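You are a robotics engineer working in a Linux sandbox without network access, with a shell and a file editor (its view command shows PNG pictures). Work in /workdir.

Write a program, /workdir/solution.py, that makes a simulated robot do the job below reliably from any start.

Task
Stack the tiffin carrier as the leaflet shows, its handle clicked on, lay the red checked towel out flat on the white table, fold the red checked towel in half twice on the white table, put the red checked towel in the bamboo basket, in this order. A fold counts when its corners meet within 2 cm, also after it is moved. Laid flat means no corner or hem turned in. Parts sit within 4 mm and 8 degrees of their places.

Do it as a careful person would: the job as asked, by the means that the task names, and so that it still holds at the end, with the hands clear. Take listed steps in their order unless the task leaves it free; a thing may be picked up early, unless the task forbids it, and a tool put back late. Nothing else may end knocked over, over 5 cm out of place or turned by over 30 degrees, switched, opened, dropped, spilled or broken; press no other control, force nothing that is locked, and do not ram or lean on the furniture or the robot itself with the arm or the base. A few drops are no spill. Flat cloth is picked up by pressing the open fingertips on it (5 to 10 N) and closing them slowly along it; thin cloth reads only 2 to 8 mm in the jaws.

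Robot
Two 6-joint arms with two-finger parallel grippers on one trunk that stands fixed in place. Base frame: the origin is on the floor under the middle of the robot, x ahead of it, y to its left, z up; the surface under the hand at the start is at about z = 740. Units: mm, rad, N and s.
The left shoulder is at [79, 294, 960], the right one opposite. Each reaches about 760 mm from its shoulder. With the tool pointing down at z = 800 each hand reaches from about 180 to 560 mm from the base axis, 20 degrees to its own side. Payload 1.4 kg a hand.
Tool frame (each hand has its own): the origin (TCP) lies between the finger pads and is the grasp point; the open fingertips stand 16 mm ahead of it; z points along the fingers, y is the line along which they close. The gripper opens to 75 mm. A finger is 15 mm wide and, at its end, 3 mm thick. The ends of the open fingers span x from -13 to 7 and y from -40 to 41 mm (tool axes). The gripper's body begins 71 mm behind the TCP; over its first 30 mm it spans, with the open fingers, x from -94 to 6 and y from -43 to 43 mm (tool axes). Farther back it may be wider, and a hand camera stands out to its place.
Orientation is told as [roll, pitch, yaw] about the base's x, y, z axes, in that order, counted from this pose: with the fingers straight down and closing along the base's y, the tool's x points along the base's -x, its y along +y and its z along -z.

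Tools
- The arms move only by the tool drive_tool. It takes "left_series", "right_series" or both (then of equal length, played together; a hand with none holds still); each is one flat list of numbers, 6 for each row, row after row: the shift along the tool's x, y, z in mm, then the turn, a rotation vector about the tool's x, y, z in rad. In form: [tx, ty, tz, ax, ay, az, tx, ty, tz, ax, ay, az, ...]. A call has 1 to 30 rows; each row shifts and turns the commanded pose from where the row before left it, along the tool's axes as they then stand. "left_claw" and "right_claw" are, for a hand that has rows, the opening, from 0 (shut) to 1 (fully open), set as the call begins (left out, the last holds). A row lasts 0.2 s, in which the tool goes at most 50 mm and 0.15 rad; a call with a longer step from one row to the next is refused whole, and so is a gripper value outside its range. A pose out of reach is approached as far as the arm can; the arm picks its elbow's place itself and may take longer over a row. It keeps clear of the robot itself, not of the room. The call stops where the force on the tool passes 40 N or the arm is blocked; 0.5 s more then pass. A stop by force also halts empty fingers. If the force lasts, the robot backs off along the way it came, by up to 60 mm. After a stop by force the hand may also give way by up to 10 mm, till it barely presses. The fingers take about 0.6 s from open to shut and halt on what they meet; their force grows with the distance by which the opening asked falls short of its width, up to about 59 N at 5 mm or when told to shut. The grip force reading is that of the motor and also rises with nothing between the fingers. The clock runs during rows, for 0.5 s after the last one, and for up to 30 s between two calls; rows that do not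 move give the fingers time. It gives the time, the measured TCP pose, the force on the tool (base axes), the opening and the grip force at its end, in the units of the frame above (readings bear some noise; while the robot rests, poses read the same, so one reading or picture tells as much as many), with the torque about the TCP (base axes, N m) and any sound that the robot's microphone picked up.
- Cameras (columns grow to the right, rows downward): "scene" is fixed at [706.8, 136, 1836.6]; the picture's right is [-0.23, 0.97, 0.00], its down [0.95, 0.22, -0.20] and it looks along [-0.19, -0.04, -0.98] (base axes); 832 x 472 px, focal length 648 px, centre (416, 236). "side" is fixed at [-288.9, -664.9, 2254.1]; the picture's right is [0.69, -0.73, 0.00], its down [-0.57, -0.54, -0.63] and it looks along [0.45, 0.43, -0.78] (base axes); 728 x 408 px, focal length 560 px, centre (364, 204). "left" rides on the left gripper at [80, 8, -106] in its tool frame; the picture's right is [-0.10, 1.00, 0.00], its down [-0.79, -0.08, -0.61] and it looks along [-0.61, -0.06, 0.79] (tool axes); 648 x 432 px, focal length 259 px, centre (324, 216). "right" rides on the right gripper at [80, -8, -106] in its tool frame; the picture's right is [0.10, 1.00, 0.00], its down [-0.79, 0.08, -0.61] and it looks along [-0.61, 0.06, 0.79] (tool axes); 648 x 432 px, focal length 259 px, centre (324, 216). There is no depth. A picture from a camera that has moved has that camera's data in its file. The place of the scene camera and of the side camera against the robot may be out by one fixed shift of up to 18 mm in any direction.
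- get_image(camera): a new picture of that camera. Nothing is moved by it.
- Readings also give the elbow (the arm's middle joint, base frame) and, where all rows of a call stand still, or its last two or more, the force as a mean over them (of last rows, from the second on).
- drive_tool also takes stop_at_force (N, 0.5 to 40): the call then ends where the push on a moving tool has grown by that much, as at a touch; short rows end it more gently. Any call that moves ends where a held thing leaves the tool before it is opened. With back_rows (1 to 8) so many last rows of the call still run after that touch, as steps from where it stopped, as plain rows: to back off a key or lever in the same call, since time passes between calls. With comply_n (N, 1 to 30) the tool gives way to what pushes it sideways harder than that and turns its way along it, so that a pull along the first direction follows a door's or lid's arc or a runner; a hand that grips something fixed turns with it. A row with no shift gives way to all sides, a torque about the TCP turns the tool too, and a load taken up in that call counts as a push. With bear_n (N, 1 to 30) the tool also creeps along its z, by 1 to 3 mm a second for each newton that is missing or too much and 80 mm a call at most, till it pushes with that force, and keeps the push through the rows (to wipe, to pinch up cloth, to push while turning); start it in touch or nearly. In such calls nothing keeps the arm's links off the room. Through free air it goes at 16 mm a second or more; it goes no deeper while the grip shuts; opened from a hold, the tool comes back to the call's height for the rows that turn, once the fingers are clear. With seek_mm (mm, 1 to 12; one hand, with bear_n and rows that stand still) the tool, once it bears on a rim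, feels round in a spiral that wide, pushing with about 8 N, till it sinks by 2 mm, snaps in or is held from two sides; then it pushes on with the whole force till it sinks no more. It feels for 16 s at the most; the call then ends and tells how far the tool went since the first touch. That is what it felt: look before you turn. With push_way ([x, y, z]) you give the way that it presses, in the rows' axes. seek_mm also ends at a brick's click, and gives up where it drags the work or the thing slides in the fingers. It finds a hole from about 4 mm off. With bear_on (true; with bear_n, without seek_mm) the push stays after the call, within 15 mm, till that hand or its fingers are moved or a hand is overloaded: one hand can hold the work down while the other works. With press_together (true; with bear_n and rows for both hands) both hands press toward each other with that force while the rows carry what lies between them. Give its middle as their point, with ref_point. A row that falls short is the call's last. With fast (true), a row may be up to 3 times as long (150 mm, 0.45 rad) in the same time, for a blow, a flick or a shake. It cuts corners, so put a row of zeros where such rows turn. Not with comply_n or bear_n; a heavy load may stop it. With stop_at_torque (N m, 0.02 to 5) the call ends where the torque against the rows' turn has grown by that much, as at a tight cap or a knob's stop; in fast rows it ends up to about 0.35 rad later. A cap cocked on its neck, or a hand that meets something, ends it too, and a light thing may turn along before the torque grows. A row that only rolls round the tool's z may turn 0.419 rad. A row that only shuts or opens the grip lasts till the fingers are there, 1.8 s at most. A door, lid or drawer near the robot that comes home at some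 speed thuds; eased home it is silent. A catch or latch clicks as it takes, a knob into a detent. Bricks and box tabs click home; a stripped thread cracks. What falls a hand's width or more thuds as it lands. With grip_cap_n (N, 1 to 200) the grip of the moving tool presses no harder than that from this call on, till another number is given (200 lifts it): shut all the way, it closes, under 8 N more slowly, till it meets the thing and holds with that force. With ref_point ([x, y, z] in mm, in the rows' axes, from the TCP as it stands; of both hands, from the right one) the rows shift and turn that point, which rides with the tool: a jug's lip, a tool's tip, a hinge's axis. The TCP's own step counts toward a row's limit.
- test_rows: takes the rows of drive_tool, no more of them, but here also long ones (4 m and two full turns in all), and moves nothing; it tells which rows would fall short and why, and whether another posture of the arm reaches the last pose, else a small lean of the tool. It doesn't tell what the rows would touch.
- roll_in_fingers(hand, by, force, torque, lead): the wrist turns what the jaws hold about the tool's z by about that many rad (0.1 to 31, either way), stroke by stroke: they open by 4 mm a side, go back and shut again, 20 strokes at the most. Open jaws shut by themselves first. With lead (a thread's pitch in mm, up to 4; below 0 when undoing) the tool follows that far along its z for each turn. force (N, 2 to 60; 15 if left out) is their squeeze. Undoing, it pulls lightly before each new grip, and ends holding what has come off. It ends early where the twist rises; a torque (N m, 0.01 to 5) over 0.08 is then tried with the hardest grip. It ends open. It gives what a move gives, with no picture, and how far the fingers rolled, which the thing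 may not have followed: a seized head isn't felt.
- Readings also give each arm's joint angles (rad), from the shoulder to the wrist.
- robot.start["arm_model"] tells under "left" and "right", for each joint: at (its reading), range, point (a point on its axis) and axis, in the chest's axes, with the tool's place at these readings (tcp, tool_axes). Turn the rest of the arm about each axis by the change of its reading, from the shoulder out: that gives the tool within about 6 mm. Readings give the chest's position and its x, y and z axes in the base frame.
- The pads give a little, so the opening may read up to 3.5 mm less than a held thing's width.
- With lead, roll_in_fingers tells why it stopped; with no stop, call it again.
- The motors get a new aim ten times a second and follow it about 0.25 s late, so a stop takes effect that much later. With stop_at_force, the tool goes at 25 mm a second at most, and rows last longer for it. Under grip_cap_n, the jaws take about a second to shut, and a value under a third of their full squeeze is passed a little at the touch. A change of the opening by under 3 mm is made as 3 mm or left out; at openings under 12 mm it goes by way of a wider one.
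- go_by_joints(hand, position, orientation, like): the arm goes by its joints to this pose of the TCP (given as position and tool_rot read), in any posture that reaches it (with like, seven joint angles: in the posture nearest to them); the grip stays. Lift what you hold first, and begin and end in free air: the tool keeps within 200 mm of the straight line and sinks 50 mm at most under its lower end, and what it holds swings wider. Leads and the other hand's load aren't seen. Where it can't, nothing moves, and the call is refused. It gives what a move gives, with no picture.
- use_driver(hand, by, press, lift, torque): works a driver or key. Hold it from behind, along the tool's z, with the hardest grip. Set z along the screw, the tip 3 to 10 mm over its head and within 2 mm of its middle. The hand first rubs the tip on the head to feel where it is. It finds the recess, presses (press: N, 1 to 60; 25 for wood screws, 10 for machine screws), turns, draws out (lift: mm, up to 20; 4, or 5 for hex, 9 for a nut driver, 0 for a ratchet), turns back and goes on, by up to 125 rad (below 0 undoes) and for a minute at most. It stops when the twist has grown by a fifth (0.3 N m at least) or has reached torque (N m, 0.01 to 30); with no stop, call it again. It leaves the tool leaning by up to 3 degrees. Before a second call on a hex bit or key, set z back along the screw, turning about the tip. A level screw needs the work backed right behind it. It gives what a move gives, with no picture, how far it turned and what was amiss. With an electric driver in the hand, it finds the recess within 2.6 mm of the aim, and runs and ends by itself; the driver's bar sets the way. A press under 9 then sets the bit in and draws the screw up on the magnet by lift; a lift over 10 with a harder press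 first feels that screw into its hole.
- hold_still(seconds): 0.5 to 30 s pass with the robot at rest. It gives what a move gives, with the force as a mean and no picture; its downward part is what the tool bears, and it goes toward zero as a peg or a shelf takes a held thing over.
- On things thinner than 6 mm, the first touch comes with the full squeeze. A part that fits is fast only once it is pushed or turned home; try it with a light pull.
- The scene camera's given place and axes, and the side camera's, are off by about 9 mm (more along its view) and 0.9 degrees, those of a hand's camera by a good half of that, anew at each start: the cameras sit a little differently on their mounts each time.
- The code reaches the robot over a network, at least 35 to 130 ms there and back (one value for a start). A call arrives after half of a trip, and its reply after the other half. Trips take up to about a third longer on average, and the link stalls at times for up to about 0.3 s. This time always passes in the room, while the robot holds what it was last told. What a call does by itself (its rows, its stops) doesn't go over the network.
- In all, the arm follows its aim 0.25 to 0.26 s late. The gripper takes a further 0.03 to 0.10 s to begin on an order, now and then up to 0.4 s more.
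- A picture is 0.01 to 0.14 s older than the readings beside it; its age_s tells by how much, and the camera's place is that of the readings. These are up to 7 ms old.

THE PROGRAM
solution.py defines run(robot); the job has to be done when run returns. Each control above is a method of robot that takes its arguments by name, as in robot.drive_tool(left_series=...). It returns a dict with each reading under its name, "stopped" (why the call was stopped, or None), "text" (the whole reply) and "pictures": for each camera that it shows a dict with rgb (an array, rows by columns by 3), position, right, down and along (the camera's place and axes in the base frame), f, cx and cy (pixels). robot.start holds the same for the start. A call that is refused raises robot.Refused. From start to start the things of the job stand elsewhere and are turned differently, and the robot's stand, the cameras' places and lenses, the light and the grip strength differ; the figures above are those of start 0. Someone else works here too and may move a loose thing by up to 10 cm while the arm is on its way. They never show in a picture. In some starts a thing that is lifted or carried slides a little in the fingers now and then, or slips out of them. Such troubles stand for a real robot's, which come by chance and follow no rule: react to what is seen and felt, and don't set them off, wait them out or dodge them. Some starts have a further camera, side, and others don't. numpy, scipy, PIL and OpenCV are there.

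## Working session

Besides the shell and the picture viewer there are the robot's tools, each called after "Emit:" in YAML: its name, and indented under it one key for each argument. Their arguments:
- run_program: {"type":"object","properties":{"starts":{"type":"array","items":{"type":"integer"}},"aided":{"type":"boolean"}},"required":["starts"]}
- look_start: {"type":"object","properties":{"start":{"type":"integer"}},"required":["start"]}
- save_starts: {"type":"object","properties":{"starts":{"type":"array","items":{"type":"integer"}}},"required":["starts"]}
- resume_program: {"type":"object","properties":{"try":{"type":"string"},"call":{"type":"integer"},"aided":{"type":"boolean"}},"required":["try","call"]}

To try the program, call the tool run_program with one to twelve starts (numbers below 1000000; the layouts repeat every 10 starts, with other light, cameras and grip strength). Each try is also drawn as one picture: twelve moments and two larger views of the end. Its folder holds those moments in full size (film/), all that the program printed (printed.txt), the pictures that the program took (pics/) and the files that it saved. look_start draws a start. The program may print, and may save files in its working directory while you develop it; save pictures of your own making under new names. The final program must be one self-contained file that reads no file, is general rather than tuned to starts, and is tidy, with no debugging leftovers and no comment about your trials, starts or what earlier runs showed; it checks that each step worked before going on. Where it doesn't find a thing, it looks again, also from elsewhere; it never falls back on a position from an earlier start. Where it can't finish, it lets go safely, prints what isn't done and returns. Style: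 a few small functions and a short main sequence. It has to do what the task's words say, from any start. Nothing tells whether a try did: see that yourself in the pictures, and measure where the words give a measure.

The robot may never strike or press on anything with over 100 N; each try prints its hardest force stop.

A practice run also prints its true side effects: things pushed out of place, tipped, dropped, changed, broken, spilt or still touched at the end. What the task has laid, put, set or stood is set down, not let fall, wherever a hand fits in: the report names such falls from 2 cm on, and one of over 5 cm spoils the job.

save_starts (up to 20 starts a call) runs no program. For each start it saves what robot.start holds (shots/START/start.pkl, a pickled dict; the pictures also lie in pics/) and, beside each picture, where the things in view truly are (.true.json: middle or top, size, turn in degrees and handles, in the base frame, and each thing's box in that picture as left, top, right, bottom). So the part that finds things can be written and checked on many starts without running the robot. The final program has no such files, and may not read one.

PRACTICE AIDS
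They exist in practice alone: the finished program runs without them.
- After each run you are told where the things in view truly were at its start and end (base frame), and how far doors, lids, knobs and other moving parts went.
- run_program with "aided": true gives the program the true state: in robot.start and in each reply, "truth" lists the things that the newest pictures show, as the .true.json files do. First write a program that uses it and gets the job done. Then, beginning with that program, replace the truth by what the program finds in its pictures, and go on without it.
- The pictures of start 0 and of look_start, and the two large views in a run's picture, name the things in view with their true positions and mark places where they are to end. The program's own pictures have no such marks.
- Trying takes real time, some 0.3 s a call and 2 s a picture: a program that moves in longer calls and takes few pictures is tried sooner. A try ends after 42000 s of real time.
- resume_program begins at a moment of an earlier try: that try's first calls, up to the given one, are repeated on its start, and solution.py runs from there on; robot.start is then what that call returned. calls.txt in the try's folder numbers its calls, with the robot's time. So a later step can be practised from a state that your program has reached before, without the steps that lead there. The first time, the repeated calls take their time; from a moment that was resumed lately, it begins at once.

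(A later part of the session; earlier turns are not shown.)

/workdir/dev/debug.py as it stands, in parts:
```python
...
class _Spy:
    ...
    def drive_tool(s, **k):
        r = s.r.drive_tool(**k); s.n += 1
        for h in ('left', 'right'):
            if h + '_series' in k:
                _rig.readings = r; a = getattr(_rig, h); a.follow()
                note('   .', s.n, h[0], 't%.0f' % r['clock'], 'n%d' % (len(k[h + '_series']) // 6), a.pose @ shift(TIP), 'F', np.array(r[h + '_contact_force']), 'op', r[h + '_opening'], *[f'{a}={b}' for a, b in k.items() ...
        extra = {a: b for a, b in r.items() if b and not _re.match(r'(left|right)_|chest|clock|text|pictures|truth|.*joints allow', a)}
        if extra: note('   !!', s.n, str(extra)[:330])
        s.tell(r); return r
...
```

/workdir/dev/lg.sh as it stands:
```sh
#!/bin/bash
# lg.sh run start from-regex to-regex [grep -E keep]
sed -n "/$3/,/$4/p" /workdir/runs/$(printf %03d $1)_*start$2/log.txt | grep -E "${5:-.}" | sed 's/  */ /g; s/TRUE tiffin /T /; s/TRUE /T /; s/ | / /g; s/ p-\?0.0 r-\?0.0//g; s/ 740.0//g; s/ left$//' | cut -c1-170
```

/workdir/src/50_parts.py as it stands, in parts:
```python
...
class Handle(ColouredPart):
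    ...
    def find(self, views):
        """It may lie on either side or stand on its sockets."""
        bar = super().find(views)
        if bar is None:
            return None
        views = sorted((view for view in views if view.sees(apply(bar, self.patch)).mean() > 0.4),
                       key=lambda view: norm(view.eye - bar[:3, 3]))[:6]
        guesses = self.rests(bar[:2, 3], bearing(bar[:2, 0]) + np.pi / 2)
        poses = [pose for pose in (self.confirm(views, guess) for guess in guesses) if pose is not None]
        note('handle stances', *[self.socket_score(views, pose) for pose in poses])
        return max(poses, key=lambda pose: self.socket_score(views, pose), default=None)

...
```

Emit:
run_program:
  starts: [10,11,12,13,14,17]
  aided: true

```text
start 10: the program ran to its end; ended at 662 s after 554 calls; force stops 0; side effects: none; picture: runs/010_start10/film.png
truly, at the start (base frame, mm): tiffin frame middle [387.0, 261.0, 831.0], turned 100.0 degrees; rice tier middle [437.0, -59.0, 766.0], turned -166.0 degrees; rendang tier middle [420.0, 98.0, 766.0], turned 180.0 degrees; green bean tier middle [529.0, 249.0, 766.0], turned -93.0 degrees; tiffin lid middle [610.0, -93.0, 753.0], turned -92.0 degrees; tiffin handle middle [571.0, 60.0, 749.0], turned -96.0 degrees; red checked towel middle [499.0, -306.0, 760.0], its own corners [[603.0, -285.0, 746.0], [523.0, -346.0, 741.0], [386.0, -353.0, 741.0], [516.0, -252.0, 784.0]], 20% lying open; white table top [737.0, 240.0, 740.0], turned -90.0 degrees; towel basket top [535.0, 496.0, 744.0], turned -93.0 degrees; bamboo basket middle [535.0, 496.0, 757.0], turned -93.0 degrees
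truly, at the end (base frame, mm): tiffin frame middle [392.0, 185.0, 831.0], turned 99.0 degrees; rice tier middle [393.0, 186.0, 770.0], turned 99.0 degrees; rendang tier middle [392.0, 186.0, 816.0], turned -81.0 degrees; green bean tier middle [393.0, 186.0, 862.0], turned -81.0 degrees; tiffin lid middle [393.0, 187.0, 895.0], turned -118.0 degrees; tiffin handle middle [392.0, 185.0, 923.0], turned 99.0 degrees; red checked towel middle [499.0, -306.0, 760.0], its own corners [[603.0, -285.0, 746.0], [523.0, -346.0, 741.0], [386.0, -353.0, 741.0], [516.0, -252.0, 784.0]], 20% lying open; white table top [737.0, 240.0, 740.0], turned -90.0 degrees; towel basket top [535.0, 496.0, 744.0], turned -93.0 degrees

start 11: the program ran to its end; ended at 666 s after 621 calls; force stops 0; side effects: none; picture: runs/010_start11/film.png
truly, at the start (base frame, mm): tiffin frame middle [420.0, 300.0, 831.0], turned -90.0 degrees; rice tier middle [429.0, -43.0, 766.0], turned -1.0 degrees; rendang tier middle [434.0, 124.0, 766.0], turned 140.0 degrees; green bean tier middle [560.0, 300.0, 766.0], turned -90.0 degrees; tiffin lid middle [602.0, -73.0, 753.0], turned -126.0 degrees; tiffin handle middle [563.0, 105.0, 749.0], turned -87.0 degrees; red checked towel middle [536.0, -263.0, 761.0], its own corners [[626.0, -210.0, 749.0], [569.0, -285.0, 741.0], [440.0, -346.0, 741.0], [552.0, -217.0, 772.0]], 20% lying open; white table top [737.0, 290.0, 740.0], turned -90.0 degrees; towel basket top [497.0, 543.0, 744.0], turned -96.0 degrees; bamboo basket middle [497.0, 543.0, 757.0], turned -96.0 degrees
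truly, at the end (base frame, mm): tiffin frame middle [454.0, 276.0, 831.0], turned -93.0 degrees; rice tier middle [453.0, 277.0, 770.0], turned -93.0 degrees; rendang tier middle [454.0, 276.0, 816.0], turned -92.0 degrees; green bean tier middle [454.0, 276.0, 862.0], turned -93.0 degrees; tiffin lid middle [453.0, 275.0, 895.0], turned -154.0 degrees; tiffin handle middle [454.0, 276.0, 923.0], turned 87.0 degrees; red checked towel middle [536.0, -263.0, 761.0], its own corners [[626.0, -210.0, 749.0], [569.0, -285.0, 741.0], [440.0, -346.0, 741.0], [552.0, -217.0, 772.0]], 20% lying open; white table top [737.0, 290.0, 740.0], turned -90.0 degrees; towel basket top [497.0, 543.0, 744.0], turned -96.0 degrees; bamboo basket middle [497.0, 543.0, 757.0], turned -96.0 degrees

start 12: the program ran to its end; ended at 413 s after 365 calls; force stops 0; side effects: none; picture: runs/010_start12/film.png
truly, at the start (base frame, mm): tiffin frame middle [428.0, 251.0, 831.0], turned -90.0 degrees; rice tier middle [435.0, -61.0, 766.0], turned -174.0 degrees; rendang tier middle [440.0, 104.0, 766.0], turned 178.0 degrees; green bean tier middle [560.0, 250.0, 766.0], turned -90.0 degrees; tiffin lid middle [587.0, -80.0, 753.0], turned -93.0 degrees; tiffin handle middle [580.0, 66.0, 749.0], turned -93.0 degrees; red checked towel middle [528.0, -257.0, 761.0], its own corners [[620.0, -216.0, 749.0], [563.0, -285.0, 741.0], [431.0, -335.0, 741.0], [567.0, -179.0, 741.0]], 20% lying open; white table top [737.0, 240.0, 740.0], turned -90.0 degrees; towel basket top [486.0, 472.0, 744.0], turned -81.0 degrees; bamboo basket middle [486.0, 472.0, 757.0], turned -81.0 degrees
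truly, at the end (base frame, mm): tiffin frame middle [427.0, 265.0, 831.0], turned -90.0 degrees; rice tier middle [427.0, 266.0, 770.0], turned 90.0 degrees; rendang tier middle [427.0, 265.0, 816.0], turned -90.0 degrees; green bean tier middle [427.0, 264.0, 862.0], turned -90.0 degrees; tiffin lid middle [429.0, 265.0, 895.0], turned -113.0 degrees; tiffin handle middle [427.0, 265.0, 923.0], turned -90.0 degrees; red checked towel middle [528.0, -257.0, 761.0], its own corners [[620.0, -216.0, 749.0], [563.0, -285.0, 741.0], [431.0, -335.0, 741.0], [567.0, -179.0, 741.0]], 20% lying open; white table top [737.0, 240.0, 740.0], turned -90.0 degrees; towel basket top [486.0, 472.0, 744.0], turned -81.0 degrees; bamboo basket middle [486.0, 472.0, 757.0], turned -81.0 degrees

start 13: the program ran to its end; ended at 834 s after 778 calls; force stops 1, the hardest at 54 N; side effects: none; picture: runs/010_start13/film.png
truly, at the start (base frame, mm): tiffin frame middle [406.0, 300.0, 831.0], turned -87.0 degrees; rice tier middle [465.0, -51.0, 766.0], turned -87.0 degrees; rendang tier middle [434.0, 122.0, 766.0], turned 172.0 degrees; green bean tier middle [560.0, 300.0, 766.0], turned -90.0 degrees; tiffin lid middle [612.0, -50.0, 753.0], turned -156.0 degrees; tiffin handle middle [560.0, 119.0, 749.0], turned -102.0 degrees; red checked towel middle [473.0, -262.0, 759.0], its own corners [[576.0, -227.0, 747.0], [503.0, -283.0, 741.0], [353.0, -303.0, 741.0], [509.0, -189.0, 752.0]], 23% lying open; white table top [737.0, 290.0, 740.0], turned -90.0 degrees; towel basket top [479.0, 548.0, 744.0], turned -77.0 degrees; bamboo basket middle [479.0, 548.0, 757.0], turned -77.0 degrees
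truly, at the end (base frame, mm): tiffin frame middle [430.0, 322.0, 831.0], turned -86.0 degrees; rice tier middle [430.0, 322.0, 770.0], turned 94.0 degrees; rendang tier middle [429.0, 321.0, 816.0], turned -86.0 degrees; green bean tier middle [431.0, 322.0, 862.0], turned -86.0 degrees; tiffin lid middle [431.0, 321.0, 895.0], turned -177.0 degrees; tiffin handle middle [415.0, 72.0, 749.0], turned -151.0 degrees; red checked towel middle [473.0, -262.0, 759.0], its own corners [[576.0, -227.0, 747.0], [503.0, -283.0, 741.0], [353.0, -303.0, 741.0], [509.0, -189.0, 752.0]], 23% lying open; white table top [737.0, 290.0, 740.0], turned -90.0 degrees; towel basket top [479.0, 548.0, 744.0], turned -77.0 degrees
cene, part)
    ~~~~~~^^^^^^^^^^^^^
  File "solution.py", line 1189, in put_on
    raise Trouble(f"there is no way to put the {part.name} on")
<run_path>.Trouble: there is no way to put the handle on

start 14: the program ran to its end; ended at 729 s after 656 calls; force stops 0; side effects: none; picture: runs/010_start14/film.png
truly, at the start (base frame, mm): tiffin frame middle [370.0, 300.0, 831.0], turned -90.0 degrees; rice tier middle [385.0, -10.0, 766.0], turned 180.0 degrees; rendang tier middle [397.0, 132.0, 766.0], turned 3.0 degrees; green bean tier middle [536.0, 322.0, 766.0], turned 177.0 degrees; tiffin lid middle [546.0, -29.0, 753.0], turned 178.0 degrees; tiffin handle middle [515.0, 167.0, 749.0], turned -86.0 degrees; red checked towel middle [442.0, -256.0, 762.0], its own corners [[532.0, -211.0, 754.0], [478.0, -286.0, 741.0], [331.0, -328.0, 741.0], [457.0, -193.0, 746.0]], 20% lying open; white table top [687.0, 290.0, 740.0], turned -90.0 degrees; towel basket top [441.0, 542.0, 744.0], turned -107.0 degrees; bamboo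 basket middle [441.0, 542.0, 757.0], turned -107.0 degrees
truly, at the end (base frame, mm): tiffin frame middle [368.0, 300.0, 831.0], turned -90.0 degrees; rice tier middle [367.0, 300.0, 770.0], turned -90.0 degrees; rendang tier middle [367.0, 300.0, 816.0], turned 90.0 degrees; green bean tier middle [368.0, 301.0, 862.0], turned -90.0 degrees; tiffin lid middle [368.0, 303.0, 895.0], turned 157.0 degrees; tiffin handle middle [422.0, 61.0, 749.0], turned 87.0 degrees; red checked towel middle [442.0, -256.0, 762.0], its own corners [[532.0, -211.0, 754.0], [478.0, -286.0, 741.0], [331.0, -328.0, 741.0], [457.0, -193.0, 746.0]], 20% lying open; white table top [687.0, 290.0, 740.0], turned -90.0 degrees; towel basket top [441.0, 542.0, 744.0], turned -107.0 degrees
cene, part)
    ~~~~~~^^^^^^^^^^^^^
  File "solution.py", line 1189, in put_on
    raise Trouble(f"there is no way to put the {part.name} on")
<run_path>.Trouble: there is no way to put the handle on

start 17: the program ran to its end; ended at 630 s after 536 calls; force stops 1, the hardest at 40 N; side effects: none; picture: runs/010_start17/film.png
truly, at the start (base frame, mm): tiffin frame middle [398.0, 264.0, 831.0], turned 178.0 degrees; rice tier middle [411.0, -41.0, 766.0], turned -170.0 degrees; rendang tier middle [420.0, 107.0, 766.0], turned -171.0 degrees; green bean tier middle [573.0, 303.0, 766.0], turned -81.0 degrees; tiffin lid middle [587.0, -45.0, 753.0], turned -84.0 degrees; tiffin handle middle [572.0, 103.0, 749.0], turned -108.0 degrees; red checked towel middle [567.0, -236.0, 762.0], its own corners [[655.0, -186.0, 747.0], [591.0, -258.0, 741.0], [456.0, -296.0, 741.0], [591.0, -181.0, 769.0]], 20% lying open; white table top [737.0, 290.0, 740.0], turned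 -90.0 degrees; towel basket top [452.0, 534.0, 744.0], turned -92.0 degrees; bamboo basket middle [452.0, 534.0, 757.0], turned -92.0 degrees
truly, at the end (base frame, mm): tiffin frame middle [398.0, 264.0, 831.0], turned 178.0 degrees; rice tier middle [400.0, 263.0, 770.0], turned 179.0 degrees; rendang tier middle [400.0, 262.0, 816.0], turned 178.0 degrees; green bean tier middle [400.0, 263.0, 862.0], turned -2.0 degrees; tiffin lid middle [402.0, 263.0, 895.0], turned -55.0 degrees; tiffin handle middle [405.0, 67.0, 749.0], turned 88.0 degrees; red checked towel middle [567.0, -236.0, 762.0], its own corners [[655.0, -186.0, 747.0], [591.0, -258.0, 741.0], [456.0, -296.0, 741.0], [591.0, -181.0, 769.0]], 20% lying open; white table top [737.0, 290.0, 740.0], turned -90.0 degrees; towel basket top [452.0, 534.0, 744.0], turned -92.0 degrees; leaflet middle [809.0, 247.0, 873.0], turned -102.0 degrees
cene, part)
    ~~~~~~^^^^^^^^^^^^^
  File "solution.py", line 1189, in put_on
    raise Trouble(f"there is no way to put the {part.name} on")
<run_path>.Trouble: there is no way to put the handle on
```

```bash
cd /workdir; for s in 10 11 12 13 14 17; do echo == $s; dev/lg.sh 10 $s . real '^(TROUBLE|take|depths|found|real|handle st)|!!' | sed 's/ left <.*//; s/handle stances/hs/' | cut -c1-90 | tr '\n' ';' | sed 's/depths //g'; echo; done
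```

```text
== 10
hs 0.13 0.29 2.16;take rice tier;[14.0,14.3];take rendang tier;[16.5,15.5];take green bean tier;[12.5,13.0];take lid;TROUBLE the lid is not in the hand as it should be; !! 186 {'stopped': "stopped in row 1 (left hand): the force on the tool changed by as muc;hs 0.02 0.42 2.42;take lid;take handle;hs 0.31;found again <424.9 21.0 762.5 y-47.8>;take handle;[9.8,8.7]; !! 317 {'heard': 'snap'};take handle;[8.5,8.5]; !! 360 {'left hand out of reach, approached as far as the arm can': "row 1 (row 1: the ar;take handle;[7.0,8.1]; !! 398 {'left hand out of reach, approached as far as the arm can': "row 1 (row 1: the ar;take handle;[7.3,7.8]; !! 436 {'left hand out of reach, approached as far as the arm can': "row 1 (row 1: the ar;TROUBLE the handle does not sit in its place;take handle;[7.7,6.9]; !! 503 {'left hand out of reach, approached as far as the arm can': "row 1 (row 1: the ar;take handle;[7.3,6.8]; !! 544 {'left hand out of reach, approached as far as the arm can': "row 1 (row 1: the ar;real 1057.01;
== 11
hs 1.37 0.38 0.12;take rice tier;[17.4,17.1];take rendang tier;[18.2,18.2];take green bean tier;[11.1,11.8];take lid;take handle;hs 0.04 0.45 0.28;found again <423.4 62.1 762.5 y-50.3>;take handle;[13.3,10.5]; !! 269 {'heard': 'snap'};take handle;[8.0,8.1];take handle;[-13.9,15.4];[-2.7,3.2];[-4.9,9.7];[-8.7,6.3];[-3.9,2.3]; !! 397 {'left hand out of reach, approached as far as the arm can': 'row 3 (row 3: joint ; !! 400 {'left hand out of reach, approached as far as the arm can': 'row 1 (row 1: joint ; !! 402 {'left hand out of reach, approached as far as the arm can': 'row 1 (row 1: joint ; !! 404 {'left hand out of reach, approached as far as the arm can': 'row 1 (row 1: joint ; !! 406 {'left hand out of reach, approached as far as the arm can': 'row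 1 (row 1: joint ;[-0.1,0.7]; !! 410 {'left hand out of reach, approached as far as the arm can': 'row 2 (row 2: joint ; !! 415 {'left hand out of reach, approached as far as the arm can': 'row 1 (row 1: joint ;[-2.6,2.7]; !! 423 {'left hand out of reach, approached as far as the arm can': 'row 2 (row 2: joint ; !! 427 {'left hand out of reach, approached as far as the arm can': 'row 1 (row 1: joint ; !! 429 {'left hand out of reach, approached as far as the arm can': 'row 1 (row 1: joint ; !! 432 {'left hand out of reach, approached as far as the arm can': 'row 1 (row 1: joint ;[-0.4,1.0]; !! 436 {'left hand out of reach, approached as far as the arm can': 'row 3 (row 3: joint ; !! 438 {'left hand out of reach, approached as far as the arm can': 'row 2 (row 2: joint ; !! 440 {'left hand out of reach, approached as far as the arm can': 'row 1 (row 1: joint ; !! 447 {'left hand out of reach, approached as far as the arm can': 'row 7 (row 7: joint ;[-1.3,1.0]; !! 449 {'left hand out of reach, approached as far as the arm can': 'row 2 (row 2: joint ;TROUBLE the handle does not go onto the rods; !! 451 {'stopped': "stopped in row 5 (left hand): the force on the tool changed by as muc;hs;take handle;[17.2,4.0];[10.2,10.3];take handle;TROUBLE a move is out of reach;hs;real 1176.62;
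== 12
hs 0.07 0.27 1.24;take rice tier;[13.9,16.4];take rendang tier;[16.5,16.6];take green bean tier;TROUBLE the green bean tier is not where it was;hs 0.02 0.19 1.29;take green bean tier;[14.1,13.9];take lid;take handle;hs 0.02 0.58 0.31;found again <418.8 20.2 762.5 y-46.2>;take handle;[1.1,13.4]; !! 311 {'heard': 'snap'};[5.3,14.3];take handle;[8.1,8.8];real 594.67;
== 13
hs 0.04 0.24 1.48;take rice tier;[-2.2,10.0];[-2.1,7.8];[16.5,16.3];take rendang tier;[-2.7,4.4];[14.9,13.9];take green bean tier; !! 214 {'stopped': 'stopped in row 1 (left hand): the force on the tool passed its limit ;TROUBLE stopped in row 1 (left hand): the force on the tool passed its limit at 54 N (the ; !! 215 {'stops so far': '1, the hardest at 54 N'}; !! 216 {'stops so far': '1, the hardest at 54 N'}; !! 217 {'stops so far': '1, the hardest at 54 N'}; !! 218 {'stops so far': '1, the hardest at 54 N'}; !! 219 {'stops so far': '1, the hardest at 54 N'}; !! 221 {'stops so far': '1, the hardest at 54 N'}; !! 223 {'stops so far': '1, the hardest at 54 N'}; !! 225 {'stops so far': '1, the hardest at 54 N'}; !! 227 {'stops so far': '1, the hardest at 54 N'}; !! 229 {'stops so far': '1, the hardest at 54 N'}; !! 230 {'stops so far': '1, the hardest at 54 N'}; !! 231 {'stops so far': '1, the hardest at 54 N'}; !! 233 {'stops so far': '1, the hardest at 54 N'}; !! 235 {'stops so far': '1, the hardest at 54 N'}; !! 237 {'stops so far': '1, the hardest at 54 N'}; !! 239 {'stops so far': '1, the hardest at 54 N'}; !! 241 {'stops so far': '1, the hardest at 54 N'}; !! 243 {'stops so far': '1, the hardest at 54 N'};hs 0.03 0.24 1.68; !! 245 {'stops so far': '1, the hardest at 54 N'}; !! 247 {'stops so far': '1, the hardest at 54 N'}; !! 249 {'stops so far': '1, the hardest at 54 N'};take green bean tier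; !! 251 {'stops so far': '1, the hardest at 54 N'}; !! 252 {'stops so far': '1, the hardest at 54 N'}; !! 254 {'stops so far': '1, the hardest at 54 N'}; !! 255 {'stops so far': '1, the hardest at 54 N'}; !! 256 {'stops so far': '1, the hardest at 54 N'}; !! 257 {'stops so far': '1, the hardest at 54 N'}; !! 258 {'stops so far': '1, the hardest at 54 N'}; !! 259 {'stops so far': '1, the hardest at 54 N'}; !! 261 {'stops so far': '1, the hardest at 54 N'}; !! 262 {'stops so far': '1, the hardest at 54 N'}; !! 263 {'stops so far': '1, the hardest at 54 N'}; !! 264 {'stops so far': '1, the hardest at 54 N'}; !! 265 {'stops so far': '1, the hardest at 54 N'}; !! 267 {'stops so far': '1, the hardest at 54 N'}; !! 269 {'stops so far': '1, the hardest at 54 N'}; !! 271 {'stops so far': '1, the hardest at 54 N'}; !! 272 {'stops so far': '1, the hardest at 54 N'}; !! 273 {'stops so far': '1, the hardest at 54 N'}; !! 274 {'stops so far': '1, the hardest at 54 N'}; !! 275 {'stops so far': '1, the hardest at 54 N'};[-1.8,-1.6]; !! 277 {'stops so far': '1, the hardest at 54 N'}; !! 279 {'stops so far': '1, the hardest at 54 N'}; !! 280 {'stops so far': '1, the hardest at 54 N'}; !! 281 {'stops so far': '1, the hardest at 54 N'}; !! 282 {'stops so far': '1, the hardest at 54 N'}; !! 283 {'stops so far': '1, the hardest at 54 N'}; !! 284 {'stops so far': '1, the hardest at 54 N'}; !! 285 {'stops so far': '1, the hardest at 54 N'}; !! 286 {'stops so far': '1, the hardest at 54 N'}; !! 287 {'stops so far': '1, the hardest at 54 N'}; !! 288 {'stops so far': '1, the hardest at 54 N'};[-1.4,-1.2]; !! 290 {'stops so far': '1, the hardest at 54 N'}; !! 292 {'stops so far': '1, the hardest at 54 N'}; !! 293 {'stops so far': '1, the hardest at 54 N'}; !! 294 {'stops so far': '1, the hardest at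 54 N'}; !! 295 {'stops so far': '1, the hardest at 54 N'}; !! 296 {'stops so far': '1, the hardest at 54 N'}; !! 297 {'stops so far': '1, the hardest at 54 N'}; !! 298 {'stops so far': '1, the hardest at 54 N'}; !! 299 {'stops so far': '1, the hardest at 54 N'}; !! 300 {'stops so far': '1, the hardest at 54 N'}; !! 301 {'stops so far': '1, the hardest at 54 N'};[0.1,-1.7]; !! 303 {'stops so far': '1, the hardest at 54 N'}; !! 305 {'stops so far': '1, the hardest at 54 N'}; !! 306 {'stops so far': '1, the hardest at 54 N'}; !! 307 {'stops so far': '1, the hardest at 54 N'}; !! 308 {'stops so far': '1, the hardest at 54 N'}; !! 309 {'stops so far': '1, the hardest at 54 N'}; !! 310 {'stops so far': '1, the hardest at 54 N'}; !! 311 {'stops so far': '1, the hardest at 54 N'}; !! 312 {'stops so far': '1, the hardest at 54 N'}; !! 313 {'stops so far': '1, the hardest at 54 N'}; !! 314 {'stops so far': '1, the hardest at 54 N'};[-1.5,-1.1]; !! 316 {'stops so far': '1, the hardest at 54 N'}; !! 318 {'stops so far': '1, the hardest at 54 N'}; !! 319 {'stops so far': '1, the hardest at 54 N'}; !! 320 {'stops so far': '1, the hardest at 54 N'}; !! 321 {'stops so far': '1, the hardest at 54 N'}; !! 322 {'stops so far': '1, the hardest at 54 N'}; !! 323 {'stops so far': '1, the hardest at 54 N'}; !! 324 {'stops so far': '1, the hardest at 54 N'};[-1.4,-1.0]; !! 326 {'stops so far': '1, the hardest at 54 N'}; !! 328 {'stops so far': '1, the hardest at 54 N'}; !! 329 {'stops so far': '1, the hardest at 54 N'}; !! 330 {'stops so far': '1, the hardest at 54 N'}; !! 331 {'stops so far': '1, the hardest at 54 N'}; !! 332 {'stops so far': '1, the hardest at 54 N'};[12.3,11.4]; !! 334 {'stops so far': '1, the hardest at 54 N'}; !! 335 {'stops so far': '1, the hardest at 54 N'}; !! 337 {'stops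 so far': '1, the hardest at 54 N'}; !! 338 {'stops so far': '1, the hardest at 54 N'}; !! 339 {'stops so far': '1, the hardest at 54 N'}; !! 340 {'stops so far': '1, the hardest at 54 N'}; !! 341 {'stops so far': '1, the hardest at 54 N'}; !! 342 {'stops so far': '1, the hardest at 54 N'}; !! 344 {'stops so far': '1, the hardest at 54 N'}; !! 346 {'stops so far': '1, the hardest at 54 N'};take lid; !! 348 {'stops so far': '1, the hardest at 54 N'}; !! 349 {'stops so far': '1, the hardest at 54 N'}; !! 350 {'stops so far': '1, the hardest at 54 N'}; !! 351 {'stops so far': '1, the hardest at 54 N'}; !! 353 {'stops so far': '1, the hardest at 54 N'}; !! 354 {'stops so far': '1, the hardest at 54 N'}; !! 355 {'stops so far': '1, the hardest at 54 N'}; !! 356 {'stops so far': '1, the hardest at 54 N'}; !! 357 {'stops so far': '1, the hardest at 54 N'}; !! 358 {'stops so far': '1, the hardest at 54 N'}; !! 359 {'stops so far': '1, the hardest at 54 N'}; !! 360 {'stops so far': '1, the hardest at 54 N'}; !! 361 {'stops so far': '1, the hardest at 54 N'}; !! 363 {'stops so far': '1, the hardest at 54 N'}; !! 364 {'stops so far': '1, the hardest at 54 N'}; !! 365 {'stops so far': '1, the hardest at 54 N'}; !! 366 {'stops so far': '1, the hardest at 54 N'}; !! 367 {'stops so far': '1, the hardest at 54 N'}; !! 369 {'stops so far': '1, the hardest at 54 N'}; !! 371 {'stops so far': '1, the hardest at 54 N'}; !! 372 {'stops so far': '1, the hardest at 54 N'}; !! 373 {'stops so far': '1, the hardest at 54 N'}; !! 374 {'stops so far': '1, the hardest at 54 N'}; !! 375 {'stops so far': '1, the hardest at 54 N'}; !! 376 {'stops so far': '1, the hardest at 54 N'}; !! 377 {'stops so far': '1, the hardest at 54 N'}; !! 378 {'stops so far': '1, the hardest at 54 N'}; !! 379 {'stops so far':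 '1, the hardest at 54 N'}; !! 380 {'stops so far': '1, the hardest at 54 N'}; !! 381 {'stops so far': '1, the hardest at 54 N'}; !! 382 {'stops so far': '1, the hardest at 54 N'}; !! 383 {'stops so far': '1, the hardest at 54 N'}; !! 384 {'stops so far': '1, the hardest at 54 N'}; !! 385 {'stops so far': '1, the hardest at 54 N'}; !! 386 {'stops so far': '1, the hardest at 54 N'}; !! 387 {'stops so far': '1, the hardest at 54 N'}; !! 388 {'stops so far': '1, the hardest at 54 N'}; !! 389 {'stops so far': '1, the hardest at 54 N'}; !! 390 {'stops so far': '1, the hardest at 54 N'}; !! 391 {'stops so far': '1, the hardest at 54 N'}; !! 392 {'stops so far': '1, the hardest at 54 N'}; !! 393 {'stops so far': '1, the hardest at 54 N'}; !! 394 {'stops so far': '1, the hardest at 54 N'}; !! 395 {'stops so far': '1, the hardest at 54 N'}; !! 396 {'stops so far': '1, the hardest at 54 N'}; !! 397 {'stops so far': '1, the hardest at 54 N'}; !! 398 {'stops so far': '1, the hardest at 54 N'}; !! 399 {'stops so far': '1, the hardest at 54 N'}; !! 401 {'stops so far': '1, the hardest at 54 N'}; !! 403 {'stops so far': '1, the hardest at 54 N'};take handle; !! 405 {'stops so far': '1, the hardest at 54 N'}; !! 406 {'stops so far': '1, the hardest at 54 N'}; !! 407 {'stops so far': '1, the hardest at 54 N'}; !! 409 {'stops so far': '1, the hardest at 54 N'}; !! 410 {'stops so far': '1, the hardest at 54 N'}; !! 412 {'stops so far': '1, the hardest at 54 N'}; !! 413 {'stops so far': '1, the hardest at 54 N'}; !! 414 {'stops so far': '1, the hardest at 54 N'}; !! 415 {'stops so far': '1, the hardest at 54 N'}; !! 416 {'stops so far': '1, the hardest at 54 N'}; !! 418 {'stops so far': '1, the hardest at 54 N'}; !! 420 {'stops so far': '1, the hardest at 54 N'}; !! 421 {'stops so far': '1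, the hardest at 54 N'}; !! 422 {'stops so far': '1, the hardest at 54 N'}; !! 423 {'stops so far': '1, the hardest at 54 N'}; !! 424 {'stops so far': '1, the hardest at 54 N'}; !! 425 {'stops so far': '1, the hardest at 54 N'}; !! 426 {'stops so far': '1, the hardest at 54 N'}; !! 427 {'stops so far': '1, the hardest at 54 N'}; !! 428 {'stops so far': '1, the hardest at 54 N'}; !! 430 {'stops so far': '1, the hardest at 54 N'}; !! 432 {'stops so far': '1, the hardest at 54 N'};hs 0.05 0.50 0.29;found again <438.7 63.7 762.5 y-48.1>;take handle; !! 434 {'stops so far': '1, the hardest at 54 N'}; !! 435 {'stops so far': '1, the hardest at 54 N'}; !! 437 {'stops so far': '1, the hardest at 54 N'}; !! 439 {'stops so far': '1, the hardest at 54 N'}; !! 440 {'stops so far': '1, the hardest at 54 N'}; !! 441 {'stops so far': '1, the hardest at 54 N'}; !! 442 {'stops so far': '1, the hardest at 54 N'}; !! 444 {'stops so far': '1, the hardest at 54 N'}; !! 446 {'stops so far': '1, the hardest at 54 N'}; !! 447 {'stops so far': '1, the hardest at 54 N'}; !! 449 {'stops so far': '1, the hardest at 54 N'}; !! 450 {'stops so far': '1, the hardest at 54 N'}; !! 451 {'stops so far': '1, the hardest at 54 N'}; !! 452 {'stops so far': '1, the hardest at 54 N'}; !! 453 {'stops so far': '1, the hardest at 54 N'}; !! 454 {'stops so far': '1, the hardest at 54 N'}; !! 455 {'stops so far': '1, the hardest at 54 N'}; !! 456 {'stops so far': '1, the hardest at 54 N'}; !! 457 {'stops so far': '1, the hardest at 54 N'};[-1.2,2.3]; !! 459 {'stops so far': '1, the hardest at 54 N'}; !! 461 {'stops so far': '1, the hardest at 54 N'}; !! 462 {'stops so far': '1, the hardest at 54 N'}; !! 463 {'stops so far': '1, the hardest at 54 N'}; !! 464 {'stops so far': '1, the hardest at 54 N'}; !! 465 {'stops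 so far': '1, the hardest at 54 N'}; !! 466 {'stops so far': '1, the hardest at 54 N'}; !! 467 {'stops so far': '1, the hardest at 54 N'}; !! 468 {'stops so far': '1, the hardest at 54 N'}; !! 469 {'stops so far': '1, the hardest at 54 N'}; !! 470 {'stops so far': '1, the hardest at 54 N'};[3.3,2.0]; !! 472 {'stops so far': '1, the hardest at 54 N'}; !! 474 {'stops so far': '1, the hardest at 54 N'}; !! 475 {'stops so far': '1, the hardest at 54 N'}; !! 476 {'stops so far': '1, the hardest at 54 N'};[3.1,1.3]; !! 478 {'stops so far': '1, the hardest at 54 N'}; !! 480 {'stops so far': '1, the hardest at 54 N'}; !! 481 {'stops so far': '1, the hardest at 54 N'}; !! 482 {'stops so far': '1, the hardest at 54 N'}; !! 483 {'stops so far': '1, the hardest at 54 N'}; !! 484 {'stops so far': '1, the hardest at 54 N'};[2.5,3.0]; !! 486 {'stops so far': '1, the hardest at 54 N'}; !! 488 {'stops so far': '1, the hardest at 54 N'}; !! 489 {'stops so far': '1, the hardest at 54 N'}; !! 490 {'stops so far': '1, the hardest at 54 N'}; !! 491 {'stops so far': '1, the hardest at 54 N'};[2.8,1.8]; !! 493 {'stops so far': '1, the hardest at 54 N'}; !! 495 {'stops so far': '1, the hardest at 54 N'}; !! 496 {'stops so far': '1, the hardest at 54 N'}; !! 497 {'stops so far': '1, the hardest at 54 N'}; !! 498 {'stops so far': '1, the hardest at 54 N'}; !! 499 {'stops so far': '1, the hardest at 54 N'}; !! 500 {'stops so far': '1, the hardest at 54 N'}; !! 501 {'stops so far': '1, the hardest at 54 N'}; !! 502 {'stops so far': '1, the hardest at 54 N'};[3.1,2.5]; !! 504 {'stops so far': '1, the hardest at 54 N'}; !! 506 {'stops so far': '1, the hardest at 54 N'}; !! 507 {'stops so far': '1, the hardest at 54 N'}; !! 508 {'stops so far': '1, the hardest at 54 N'}; !! 509 {'stops so far': '1, the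 hardest at 54 N'}; !! 510 {'stops so far': '1, the hardest at 54 N'}; !! 511 {'stops so far': '1, the hardest at 54 N'}; !! 512 {'stops so far': '1, the hardest at 54 N'}; !! 513 {'stops so far': '1, the hardest at 54 N'}; !! 514 {'stops so far': '1, the hardest at 54 N'}; !! 515 {'stops so far': '1, the hardest at 54 N'};[2.8,3.5];TROUBLE a move is out of reach; !! 517 {'stops so far': '1, the hardest at 54 N'}; !! 518 {'stops so far': '1, the hardest at 54 N'}; !! 519 {'stops so far': '1, the hardest at 54 N'}; !! 520 {'stops so far': '1, the hardest at 54 N'}; !! 521 {'stops so far': '1, the hardest at 54 N'}; !! 522 {'stops so far': '1, the hardest at 54 N'}; !! 523 {'stops so far': '1, the hardest at 54 N'}; !! 524 {'stops so far': '1, the hardest at 54 N'}; !! 525 {'stops so far': '1, the hardest at 54 N'}; !! 526 {'stops so far': '1, the hardest at 54 N'}; !! 527 {'stops so far': '1, the hardest at 54 N'}; !! 528 {'stops so far': '1, the hardest at 54 N'}; !! 529 {'stops so far': '1, the hardest at 54 N'}; !! 530 {'stops so far': '1, the hardest at 54 N'}; !! 531 {'stops so far': '1, the hardest at 54 N'}; !! 532 {'stops so far': '1, the hardest at 54 N'}; !! 533 {'stops so far': '1, the hardest at 54 N'}; !! 534 {'stops so far': '1, the hardest at 54 N'}; !! 536 {'stops so far': '1, the hardest at 54 N'}; !! 538 {'stops so far': '1, the hardest at 54 N'}; !! 540 {'stops so far': '1, the hardest at 54 N'}; !! 542 {'stops so far': '1, the hardest at 54 N'}; !! 544 {'stops so far': '1, the hardest at 54 N'}; !! 545 {'stops so far': '1, the hardest at 54 N'}; !! 546 {'stops so far': '1, the hardest at 54 N'}; !! 548 {'stops so far': '1, the hardest at 54 N'}; !! 550 {'stops so far': '1, the hardest at 54 N'}; !! 552 {'stops so far': '1, the hardest at 54 N'}; !! 554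 {'stops so far': '1, the hardest at 54 N'}; !! 556 {'stops so far': '1, the hardest at 54 N'}; !! 558 {'stops so far': '1, the hardest at 54 N'};hs 0.29 0.69 0.36; !! 560 {'stops so far': '1, the hardest at 54 N'}; !! 562 {'stops so far': '1, the hardest at 54 N'}; !! 564 {'stops so far': '1, the hardest at 54 N'};take handle; !! 566 {'stops so far': '1, the hardest at 54 N'}; !! 567 {'stops so far': '1, the hardest at 54 N'}; !! 569 {'stops so far': '1, the hardest at 54 N'}; !! 570 {'stops so far': '1, the hardest at 54 N'}; !! 571 {'stops so far': '1, the hardest at 54 N'}; !! 573 {'stops so far': '1, the hardest at 54 N'}; !! 574 {'stops so far': '1, the hardest at 54 N'}; !! 575 {'stops so far': '1, the hardest at 54 N'}; !! 576 {'stops so far': '1, the hardest at 54 N'}; !! 577 {'stops so far': '1, the hardest at 54 N'}; !! 578 {'stops so far': '1, the hardest at 54 N'}; !! 579 {'stops so far': '1, the hardest at 54 N'}; !! 580 {'stops so far': '1, the hardest at 54 N'}; !! 582 {'stops so far': '1, the hardest at 54 N'}; !! 584 {'stops so far': '1, the hardest at 54 N'}; !! 585 {'stops so far': '1, the hardest at 54 N'}; !! 587 {'stops so far': '1, the hardest at 54 N'}; !! 588 {'stops so far': '1, the hardest at 54 N'}; !! 589 {'stops so far': '1, the hardest at 54 N'}; !! 590 {'stops so far': '1, the hardest at 54 N'}; !! 591 {'stops so far': '1, the hardest at 54 N'}; !! 592 {'stops so far': '1, the hardest at 54 N'}; !! 593 {'stops so far': '1, the hardest at 54 N'}; !! 594 {'stops so far': '1, the hardest at 54 N'};[15.4,16.2]; !! 596 {'stops so far': '1, the hardest at 54 N'}; !! 597 {'stops so far': '1, the hardest at 54 N'}; !! 598 {'stops so far': '1, the hardest at 54 N'}; !! 599 {'stops so far': '1, the hardest at 54 N'}; !! 600 {'stops so far': '1, the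 hardest at 54 N'}; !! 601 {'stops so far': '1, the hardest at 54 N'}; !! 602 {'stops so far': '1, the hardest at 54 N'}; !! 603 {'heard': 'thud', 'stops so far': '1, the hardest at 54 N'}; !! 604 {'stops so far': '1, the hardest at 54 N'}; !! 605 {'stops so far': '1, the hardest at 54 N'}; !! 607 {'stops so far': '1, the hardest at 54 N'}; !! 609 {'stops so far': '1, the hardest at 54 N'};TROUBLE the handle is out of reach; !! 611 {'stops so far': '1, the hardest at 54 N'}; !! 612 {'stops so far': '1, the hardest at 54 N'}; !! 614 {'stops so far': '1, the hardest at 54 N'}; !! 616 {'stops so far': '1, the hardest at 54 N'}; !! 618 {'stops so far': '1, the hardest at 54 N'}; !! 620 {'stops so far': '1, the hardest at 54 N'}; !! 622 {'stops so far': '1, the hardest at 54 N'}; !! 623 {'stops so far': '1, the hardest at 54 N'}; !! 624 {'stops so far': '1, the hardest at 54 N'}; !! 626 {'stops so far': '1, the hardest at 54 N'}; !! 628 {'stops so far': '1, the hardest at 54 N'}; !! 630 {'stops so far': '1, the hardest at 54 N'}; !! 632 {'stops so far': '1, the hardest at 54 N'}; !! 634 {'stops so far': '1, the hardest at 54 N'}; !! 636 {'stops so far': '1, the hardest at 54 N'};hs 1.21 0.31 0.14; !! 638 {'stops so far': '1, the hardest at 54 N'}; !! 640 {'stops so far': '1, the hardest at 54 N'}; !! 642 {'stops so far': '1, the hardest at 54 N'};take handle; !! 644 {'stops so far': '1, the hardest at 54 N'}; !! 645 {'stops so far': '1, the hardest at 54 N'}; !! 646 {'stops so far': '1, the hardest at 54 N'}; !! 647 {'stops so far': '1, the hardest at 54 N'}; !! 648 {'stops so far': '1, the hardest at 54 N'}; !! 650 {'stops so far': '1, the hardest at 54 N'}; !! 652 {'stops so far': '1, the hardest at 54 N'}; !! 653 {'stops so far': '1, the hardest at 54 N'}; !! 654 {'stops so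 far': '1, the hardest at 54 N'}; !! 655 {'stops so far': '1, the hardest at 54 N'}; !! 657 {'stops so far': '1, the hardest at 54 N'}; !! 658 {'stops so far': '1, the hardest at 54 N'}; !! 659 {'stops so far': '1, the hardest at 54 N'}; !! 660 {'stops so far': '1, the hardest at 54 N'}; !! 661 {'stops so far': '1, the hardest at 54 N'}; !! 662 {'stops so far': '1, the hardest at 54 N'}; !! 663 {'stops so far': '1, the hardest at 54 N'}; !! 664 {'stops so far': '1, the hardest at 54 N'}; !! 665 {'stops so far': '1, the hardest at 54 N'}; !! 666 {'stops so far': '1, the hardest at 54 N'}; !! 667 {'stops so far': '1, the hardest at 54 N'}; !! 668 {'stops so far': '1, the hardest at 54 N'}; !! 669 {'stops so far': '1, the hardest at 54 N'}; !! 670 {'stops so far': '1, the hardest at 54 N'}; !! 671 {'stops so far': '1, the hardest at 54 N'}; !! 672 {'stops so far': '1, the hardest at 54 N'}; !! 674 {'stops so far': '1, the hardest at 54 N'}; !! 676 {'stops so far': '1, the hardest at 54 N'};hs 1.53 0.22 0.02;found again <438.1 69.5 749.0 y27.0 p0.0 r90.0>;take handle; !! 678 {'stops so far': '1, the hardest at 54 N'}; !! 680 {'stops so far': '1, the hardest at 54 N'}; !! 681 {'stops so far': '1, the hardest at 54 N'}; !! 683 {'stops so far': '1, the hardest at 54 N'}; !! 684 {'stops so far': '1, the hardest at 54 N'}; !! 685 {'stops so far': '1, the hardest at 54 N'}; !! 686 {'stops so far': '1, the hardest at 54 N'}; !! 688 {'stops so far': '1, the hardest at 54 N'}; !! 689 {'stops so far': '1, the hardest at 54 N'}; !! 690 {'stops so far': '1, the hardest at 54 N'}; !! 691 {'stops so far': '1, the hardest at 54 N'}; !! 692 {'stops so far': '1, the hardest at 54 N'}; !! 693 {'stops so far': '1, the hardest at 54 N'}; !! 694 {'stops so far': '1, the hardest at 54 N'}; !! 695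 {'stops so far': '1, the hardest at 54 N'}; !! 696 {'stops so far': '1, the hardest at 54 N'}; !! 697 {'stops so far': '1, the hardest at 54 N'}; !! 698 {'stops so far': '1, the hardest at 54 N'}; !! 699 {'stops so far': '1, the hardest at 54 N'}; !! 700 {'stops so far': '1, the hardest at 54 N'}; !! 701 {'stops so far': '1, the hardest at 54 N'}; !! 702 {'stops so far': '1, the hardest at 54 N'}; !! 703 {'stops so far': '1, the hardest at 54 N'}; !! 705 {'stops so far': '1, the hardest at 54 N'}; !! 707 {'stops so far': '1, the hardest at 54 N'};hs 1.52 0.31 0.03;found again <440.9 64.4 749.0 y26.2 p0.0 r90.0>;take handle; !! 709 {'stops so far': '1, the hardest at 54 N'}; !! 710 {'stops so far': '1, the hardest at 54 N'}; !! 712 {'stops so far': '1, the hardest at 54 N'}; !! 713 {'stops so far': '1, the hardest at 54 N'}; !! 715 {'stops so far': '1, the hardest at 54 N'}; !! 716 {'stops so far': '1, the hardest at 54 N'}; !! 717 {'stops so far': '1, the hardest at 54 N'}; !! 718 {'stops so far': '1, the hardest at 54 N'}; !! 719 {'stops so far': '1, the hardest at 54 N'}; !! 720 {'stops so far': '1, the hardest at 54 N'}; !! 721 {'stops so far': '1, the hardest at 54 N'}; !! 722 {'stops so far': '1, the hardest at 54 N'}; !! 724 {'stops so far': '1, the hardest at 54 N'}; !! 725 {'stops so far': '1, the hardest at 54 N'}; !! 726 {'stops so far': '1, the hardest at 54 N'}; !! 727 {'stops so far': '1, the hardest at 54 N'}; !! 728 {'stops so far': '1, the hardest at 54 N'}; !! 729 {'stops so far': '1, the hardest at 54 N'}; !! 730 {'stops so far': '1, the hardest at 54 N'}; !! 731 {'stops so far': '1, the hardest at 54 N'}; !! 732 {'stops so far': '1, the hardest at 54 N'}; !! 733 {'stops so far': '1, the hardest at 54 N'}; !! 734 {'stops so far': '1, the hardest at 54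 N'}; !! 735 {'stops so far': '1, the hardest at 54 N'}; !! 736 {'stops so far': '1, the hardest at 54 N'}; !! 737 {'stops so far': '1, the hardest at 54 N'}; !! 738 {'stops so far': '1, the hardest at 54 N'}; !! 739 {'stops so far': '1, the hardest at 54 N'}; !! 740 {'stops so far': '1, the hardest at 54 N'}; !! 742 {'stops so far': '1, the hardest at 54 N'}; !! 744 {'stops so far': '1, the hardest at 54 N'};hs 1.50 0.25 0.02;found again <444.6 66.8 749.0 y26.5 p0.0 r90.0>;take handle; !! 746 {'stops so far': '1, the hardest at 54 N'}; !! 747 {'stops so far': '1, the hardest at 54 N'}; !! 749 {'stops so far': '1, the hardest at 54 N'}; !! 750 {'stops so far': '1, the hardest at 54 N'}; !! 752 {'stops so far': '1, the hardest at 54 N'}; !! 753 {'stops so far': '1, the hardest at 54 N'}; !! 754 {'stops so far': '1, the hardest at 54 N'}; !! 755 {'stops so far': '1, the hardest at 54 N'}; !! 757 {'stops so far': '1, the hardest at 54 N'}; !! 758 {'stops so far': '1, the hardest at 54 N'}; !! 759 {'stops so far': '1, the hardest at 54 N'}; !! 760 {'stops so far': '1, the hardest at 54 N'}; !! 761 {'stops so far': '1, the hardest at 54 N'}; !! 762 {'stops so far': '1, the hardest at 54 N'}; !! 763 {'stops so far': '1, the hardest at 54 N'}; !! 764 {'stops so far': '1, the hardest at 54 N'}; !! 765 {'stops so far': '1, the hardest at 54 N'}; !! 766 {'stops so far': '1, the hardest at 54 N'}; !! 767 {'stops so far': '1, the hardest at 54 N'}; !! 768 {'stops so far': '1, the hardest at 54 N'}; !! 769 {'stops so far': '1, the hardest at 54 N'}; !! 770 {'stops so far': '1, the hardest at 54 N'}; !! 771 {'stops so far': '1, the hardest at 54 N'}; !! 772 {'stops so far': '1, the hardest at 54 N'}; !! 774 {'stops so far': '1, the hardest at 54 N'}; !! 776 {'stops so far': '1, the hardest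 at 54 N'};hs 1.55 0.32 0.02;found again <437.2 64.1 749.0 y27.3 p0.0 r90.0>;TROUBLE there is no way to put the handle on; !! 778 {'stops so far': '1, the hardest at 54 N'};real 1236.27;
< truncated lines 10-13 >
...stops so far': '1, the hardest at 40 N'}; !! 465 {'stops so far': '1, the hardest at 40 N'}; !! 467 {'stops so far': '1, the hardest at 40 N'};hs 0.93 0.15 0.03;found again <409.9 58.5 749.0 y86.9 p0.0 r90.0>;take handle; !! 469 {'stops so far': '1, the hardest at 40 N'}; !! 471 {'stops so far': '1, the hardest at 40 N'}; !! 472 {'stops so far': '1, the hardest at 40 N'}; !! 474 {'stops so far': '1, the hardest at 40 N'}; !! 475 {'stops so far': '1, the hardest at 40 N'}; !! 476 {'stops so far': '1, the hardest at 40 N'}; !! 477 {'stops so far': '1, the hardest at 40 N'}; !! 479 {'stops so far': '1, the hardest at 40 N'}; !! 480 {'stops so far': '1, the hardest at 40 N'}; !! 481 {'stops so far': '1, the hardest at 40 N'}; !! 482 {'stops so far': '1, the hardest at 40 N'}; !! 483 {'stops so far': '1, the hardest at 40 N'}; !! 484 {'stops so far': '1, the hardest at 40 N'}; !! 485 {'stops so far': '1, the hardest at 40 N'}; !! 486 {'stops so far': '1, the hardest at 40 N'}; !! 487 {'stops so far': '1, the hardest at 40 N'}; !! 488 {'stops so far': '1, the hardest at 40 N'}; !! 489 {'stops so far': '1, the hardest at 40 N'}; !! 490 {'stops so far': '1, the hardest at 40 N'}; !! 491 {'stops so far': '1, the hardest at 40 N'}; !! 492 {'stops so far': '1, the hardest at 40 N'}; !! 493 {'stops so far': '1, the hardest at 40 N'}; !! 494 {'stops so far': '1, the hardest at 40 N'}; !! 495 {'stops so far': '1, the hardest at 40 N'}; !! 496 {'stops so far': '1, the hardest at 40 N'}; !! 498 {'stops so far': '1, the hardest at 40 N'}; !! 500 {'stops so far': '1, the hardest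 at 40 N'};hs 1.00 0.27 0.02;found again <408.2 59.3 749.0 y87.7 p0.0 r90.0>;take handle; !! 502 {'stops so far': '1, the hardest at 40 N'}; !! 504 {'stops so far': '1, the hardest at 40 N'}; !! 505 {'stops so far': '1, the hardest at 40 N'}; !! 507 {'stops so far': '1, the hardest at 40 N'}; !! 508 {'stops so far': '1, the hardest at 40 N'}; !! 509 {'stops so far': '1, the hardest at 40 N'}; !! 510 {'stops so far': '1, the hardest at 40 N'}; !! 511 {'stops so far': '1, the hardest at 40 N'}; !! 512 {'stops so far': '1, the hardest at 40 N'}; !! 513 {'stops so far': '1, the hardest at 40 N'}; !! 515 {'stops so far': '1, the hardest at 40 N'}; !! 516 {'stops so far': '1, the hardest at 40 N'}; !! 517 {'stops so far': '1, the hardest at 40 N'}; !! 518 {'stops so far': '1, the hardest at 40 N'}; !! 519 {'stops so far': '1, the hardest at 40 N'}; !! 520 {'stops so far': '1, the hardest at 40 N'}; !! 521 {'stops so far': '1, the hardest at 40 N'}; !! 522 {'stops so far': '1, the hardest at 40 N'}; !! 523 {'stops so far': '1, the hardest at 40 N'}; !! 524 {'stops so far': '1, the hardest at 40 N'}; !! 525 {'stops so far': '1, the hardest at 40 N'}; !! 526 {'stops so far': '1, the hardest at 40 N'}; !! 527 {'stops so far': '1, the hardest at 40 N'}; !! 528 {'stops so far': '1, the hardest at 40 N'}; !! 529 {'stops so far': '1, the hardest at 40 N'}; !! 530 {'stops so far': '1, the hardest at 40 N'}; !! 532 {'stops so far': '1, the hardest at 40 N'}; !! 534 {'stops so far': '1, the hardest at 40 N'};hs 1.06 0.01;found again <410.3 58.7 749.0 y87.6 p0.0 r90.0>;TROUBLE there is no way to put the handle on; !! 536 {'stops so far': '1, the hardest at 40 N'};real 793.66;
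```

```bash
cd /workdir && cat > dev/lg.sh <<'E'
#!/bin/bash
# lg.sh run start from-regex to-regex [grep -E keep]   (output capped)
sed -n "/$3/,/$4/p" /workdir/runs/$(printf %03d $1)_*start$2/log.txt | grep -v "!! [0-9]* {'stops so far" | grep -E "${5:-.}" | sed 's/  */ /g; s/TRUE tiffin /T /; s/TRUE red checked/T/; s/TRUE /T /; s/ | / /g; s/ p-\?0.0 r-\?0.0//g; s/ 740.0//g; s/ left$//; s/ push_way=.*//' | cut -c1-${W:-150} | head -c ${CAP:-5000}
E
sed -i "s/|.\*joints allow/|stops so far|.*joints allow/" dev/debug.py
for s in 10 11 12; do dev/lg.sh 10 $s 'found again' real '^(inspect|frame)|snap' | head -4; done; dev/lg.sh 10 10 'take lid' TROUBLE '^(held|take|TROUBLE)|look|lid' | head -12; dev/lg.sh 10 13 ' 205 l' TROUBLE
```

```text
frame <389.4 260.3 882.5 y-81.3 p0.1 r-1.3> <389.8 259.2 882.5 y-83.5 p0.1 r-1.3>
 !! 317 {'heard': 'snap'}
inspect <388.5 259.7 y-82.6> <0.9 -1.0 0.0 y2.2 p2.8 r6.2>
inspect <393.1 244.7 y-81.4> <-0.4 -1.7 1.5 y3.1 p4.1 r6.5>
frame <424.4 298.8 881.4 y87.4 p0.2 r0.6> <425.1 297.2 881.4 y86.2 p0.2 r0.6>
 !! 269 {'heard': 'snap'}
inspect <422.4 298.1 y87.9> <0.0 -0.1 -1.9 y1.1 p-2.0 r-5.2>
inspect <419.9 285.8 y88.3> <-0.4 -0.0 -1.3 y1.8 p-2.9 r-4.1>
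frame <427.0 251.9 881.9 y88.0 p-0.2 r0.9> <427.1 252.7 881.9 y88.3 p-0.2 r0.9>
 !! 311 {'heard': 'snap'}
inspect <424.5 249.3 y89.9> <-0.1 2.0 1.0 y0.8 p-2.2 r-5.8>
inspect <423.4 264.1 y90.5> <0.5 1.0 0.0 y1.6 p-2.4 r-6.3>
take lid left <-5.1 0.0 27.3 y0.0 p-51.6 r0.0> <613.8 -94.3 y-40.3> <388.5 260.1 882.0 y-67.4>
 look 165
 look 173
 T lid ([611,-93,754],-92,0)
 T lid ([598,-84,785],-92,5)
 T lid ([607,-90,810],-92,1)
 look 185
TROUBLE the lid is not in the hand as it should be
take lid left <-5.1 0.0 27.3 y0.0 p-51.6 r0.0> <610.3 -91.1 y-38.6> <389.5 259.4 882.0 y-66.1>
 look 230
 look 236
 T lid ([607,-91,753],-92,0)
 . 205 l t215 n2 <538.8 314.7 785.6 y-101.0 p-8.3 r2.1> F [2.3,0.3,2.0] op 23.00
 T rendang tier ([434,321,816],-86,0)
 . 206 l t216 n1 <538.3 315.0 784.5 y-101.0 p-8.2 r1.9> F [3.8,-0.4,6.0] op 22.90
 . 207 l t216 n1 <537.7 315.9 783.7 y-100.9 p-8.0 r1.5> F [-0.2,-1.2,8.6] op 22.80
 . 208 l t217 n1 <537.4 316.3 783.6 y-100.8 p-7.9 r1.5> F [5.3,-0.2,10.2] op 22.80
 . 209 l t218 n1 <537.0 316.5 783.4 y-100.7 p-7.9 r1.3> F [-0.3,-1.3,12.4] op 22.80
 T rendang tier ([433,321,816],-86,0)
 . 210 l t219 n1 <536.8 316.3 783.4 y-100.7 p-8.0 r1.1> F [4.3,-0.4,12.5] op 22.70
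 . 211 l t219 n1 <536.7 316.2 783.2 y-100.8 p-8.0 r1.3> F [5.6,-0.3,14.0] op 22.70
 . 212 l t220 n1 <536.4 316.3 783.2 y-100.8 p-8.0 r1.3> F [6.4,-1.1,15.4] op 22.60
 . 213 l t221 n1 <536.2 316.3 782.8 y-100.9 p-7.9 r1.5> F [4.1,-0.5,16.5] op 22.60
 . 214 l t222 n3 <531.6 317.6 775.0 y-100.8 p-7.8 r0.2> F [2.0,-1.7,-0.2] op 5.10
 !! 214 {'stopped': 'stopped in row 1 (left hand): the force on the tool passed its limit at 54 N (the readings are from after the stop); the commande
 T frame ([432,321,831],-86,0)
 T rice tier ([433,321,770],94,0)
 T rendang tier ([431,321,816],-86,0)
TROUBLE stopped in row 1 (left hand): the force on the tool passed its limit at 54 N (the readings are from after the stop); the commanded pose is now
```

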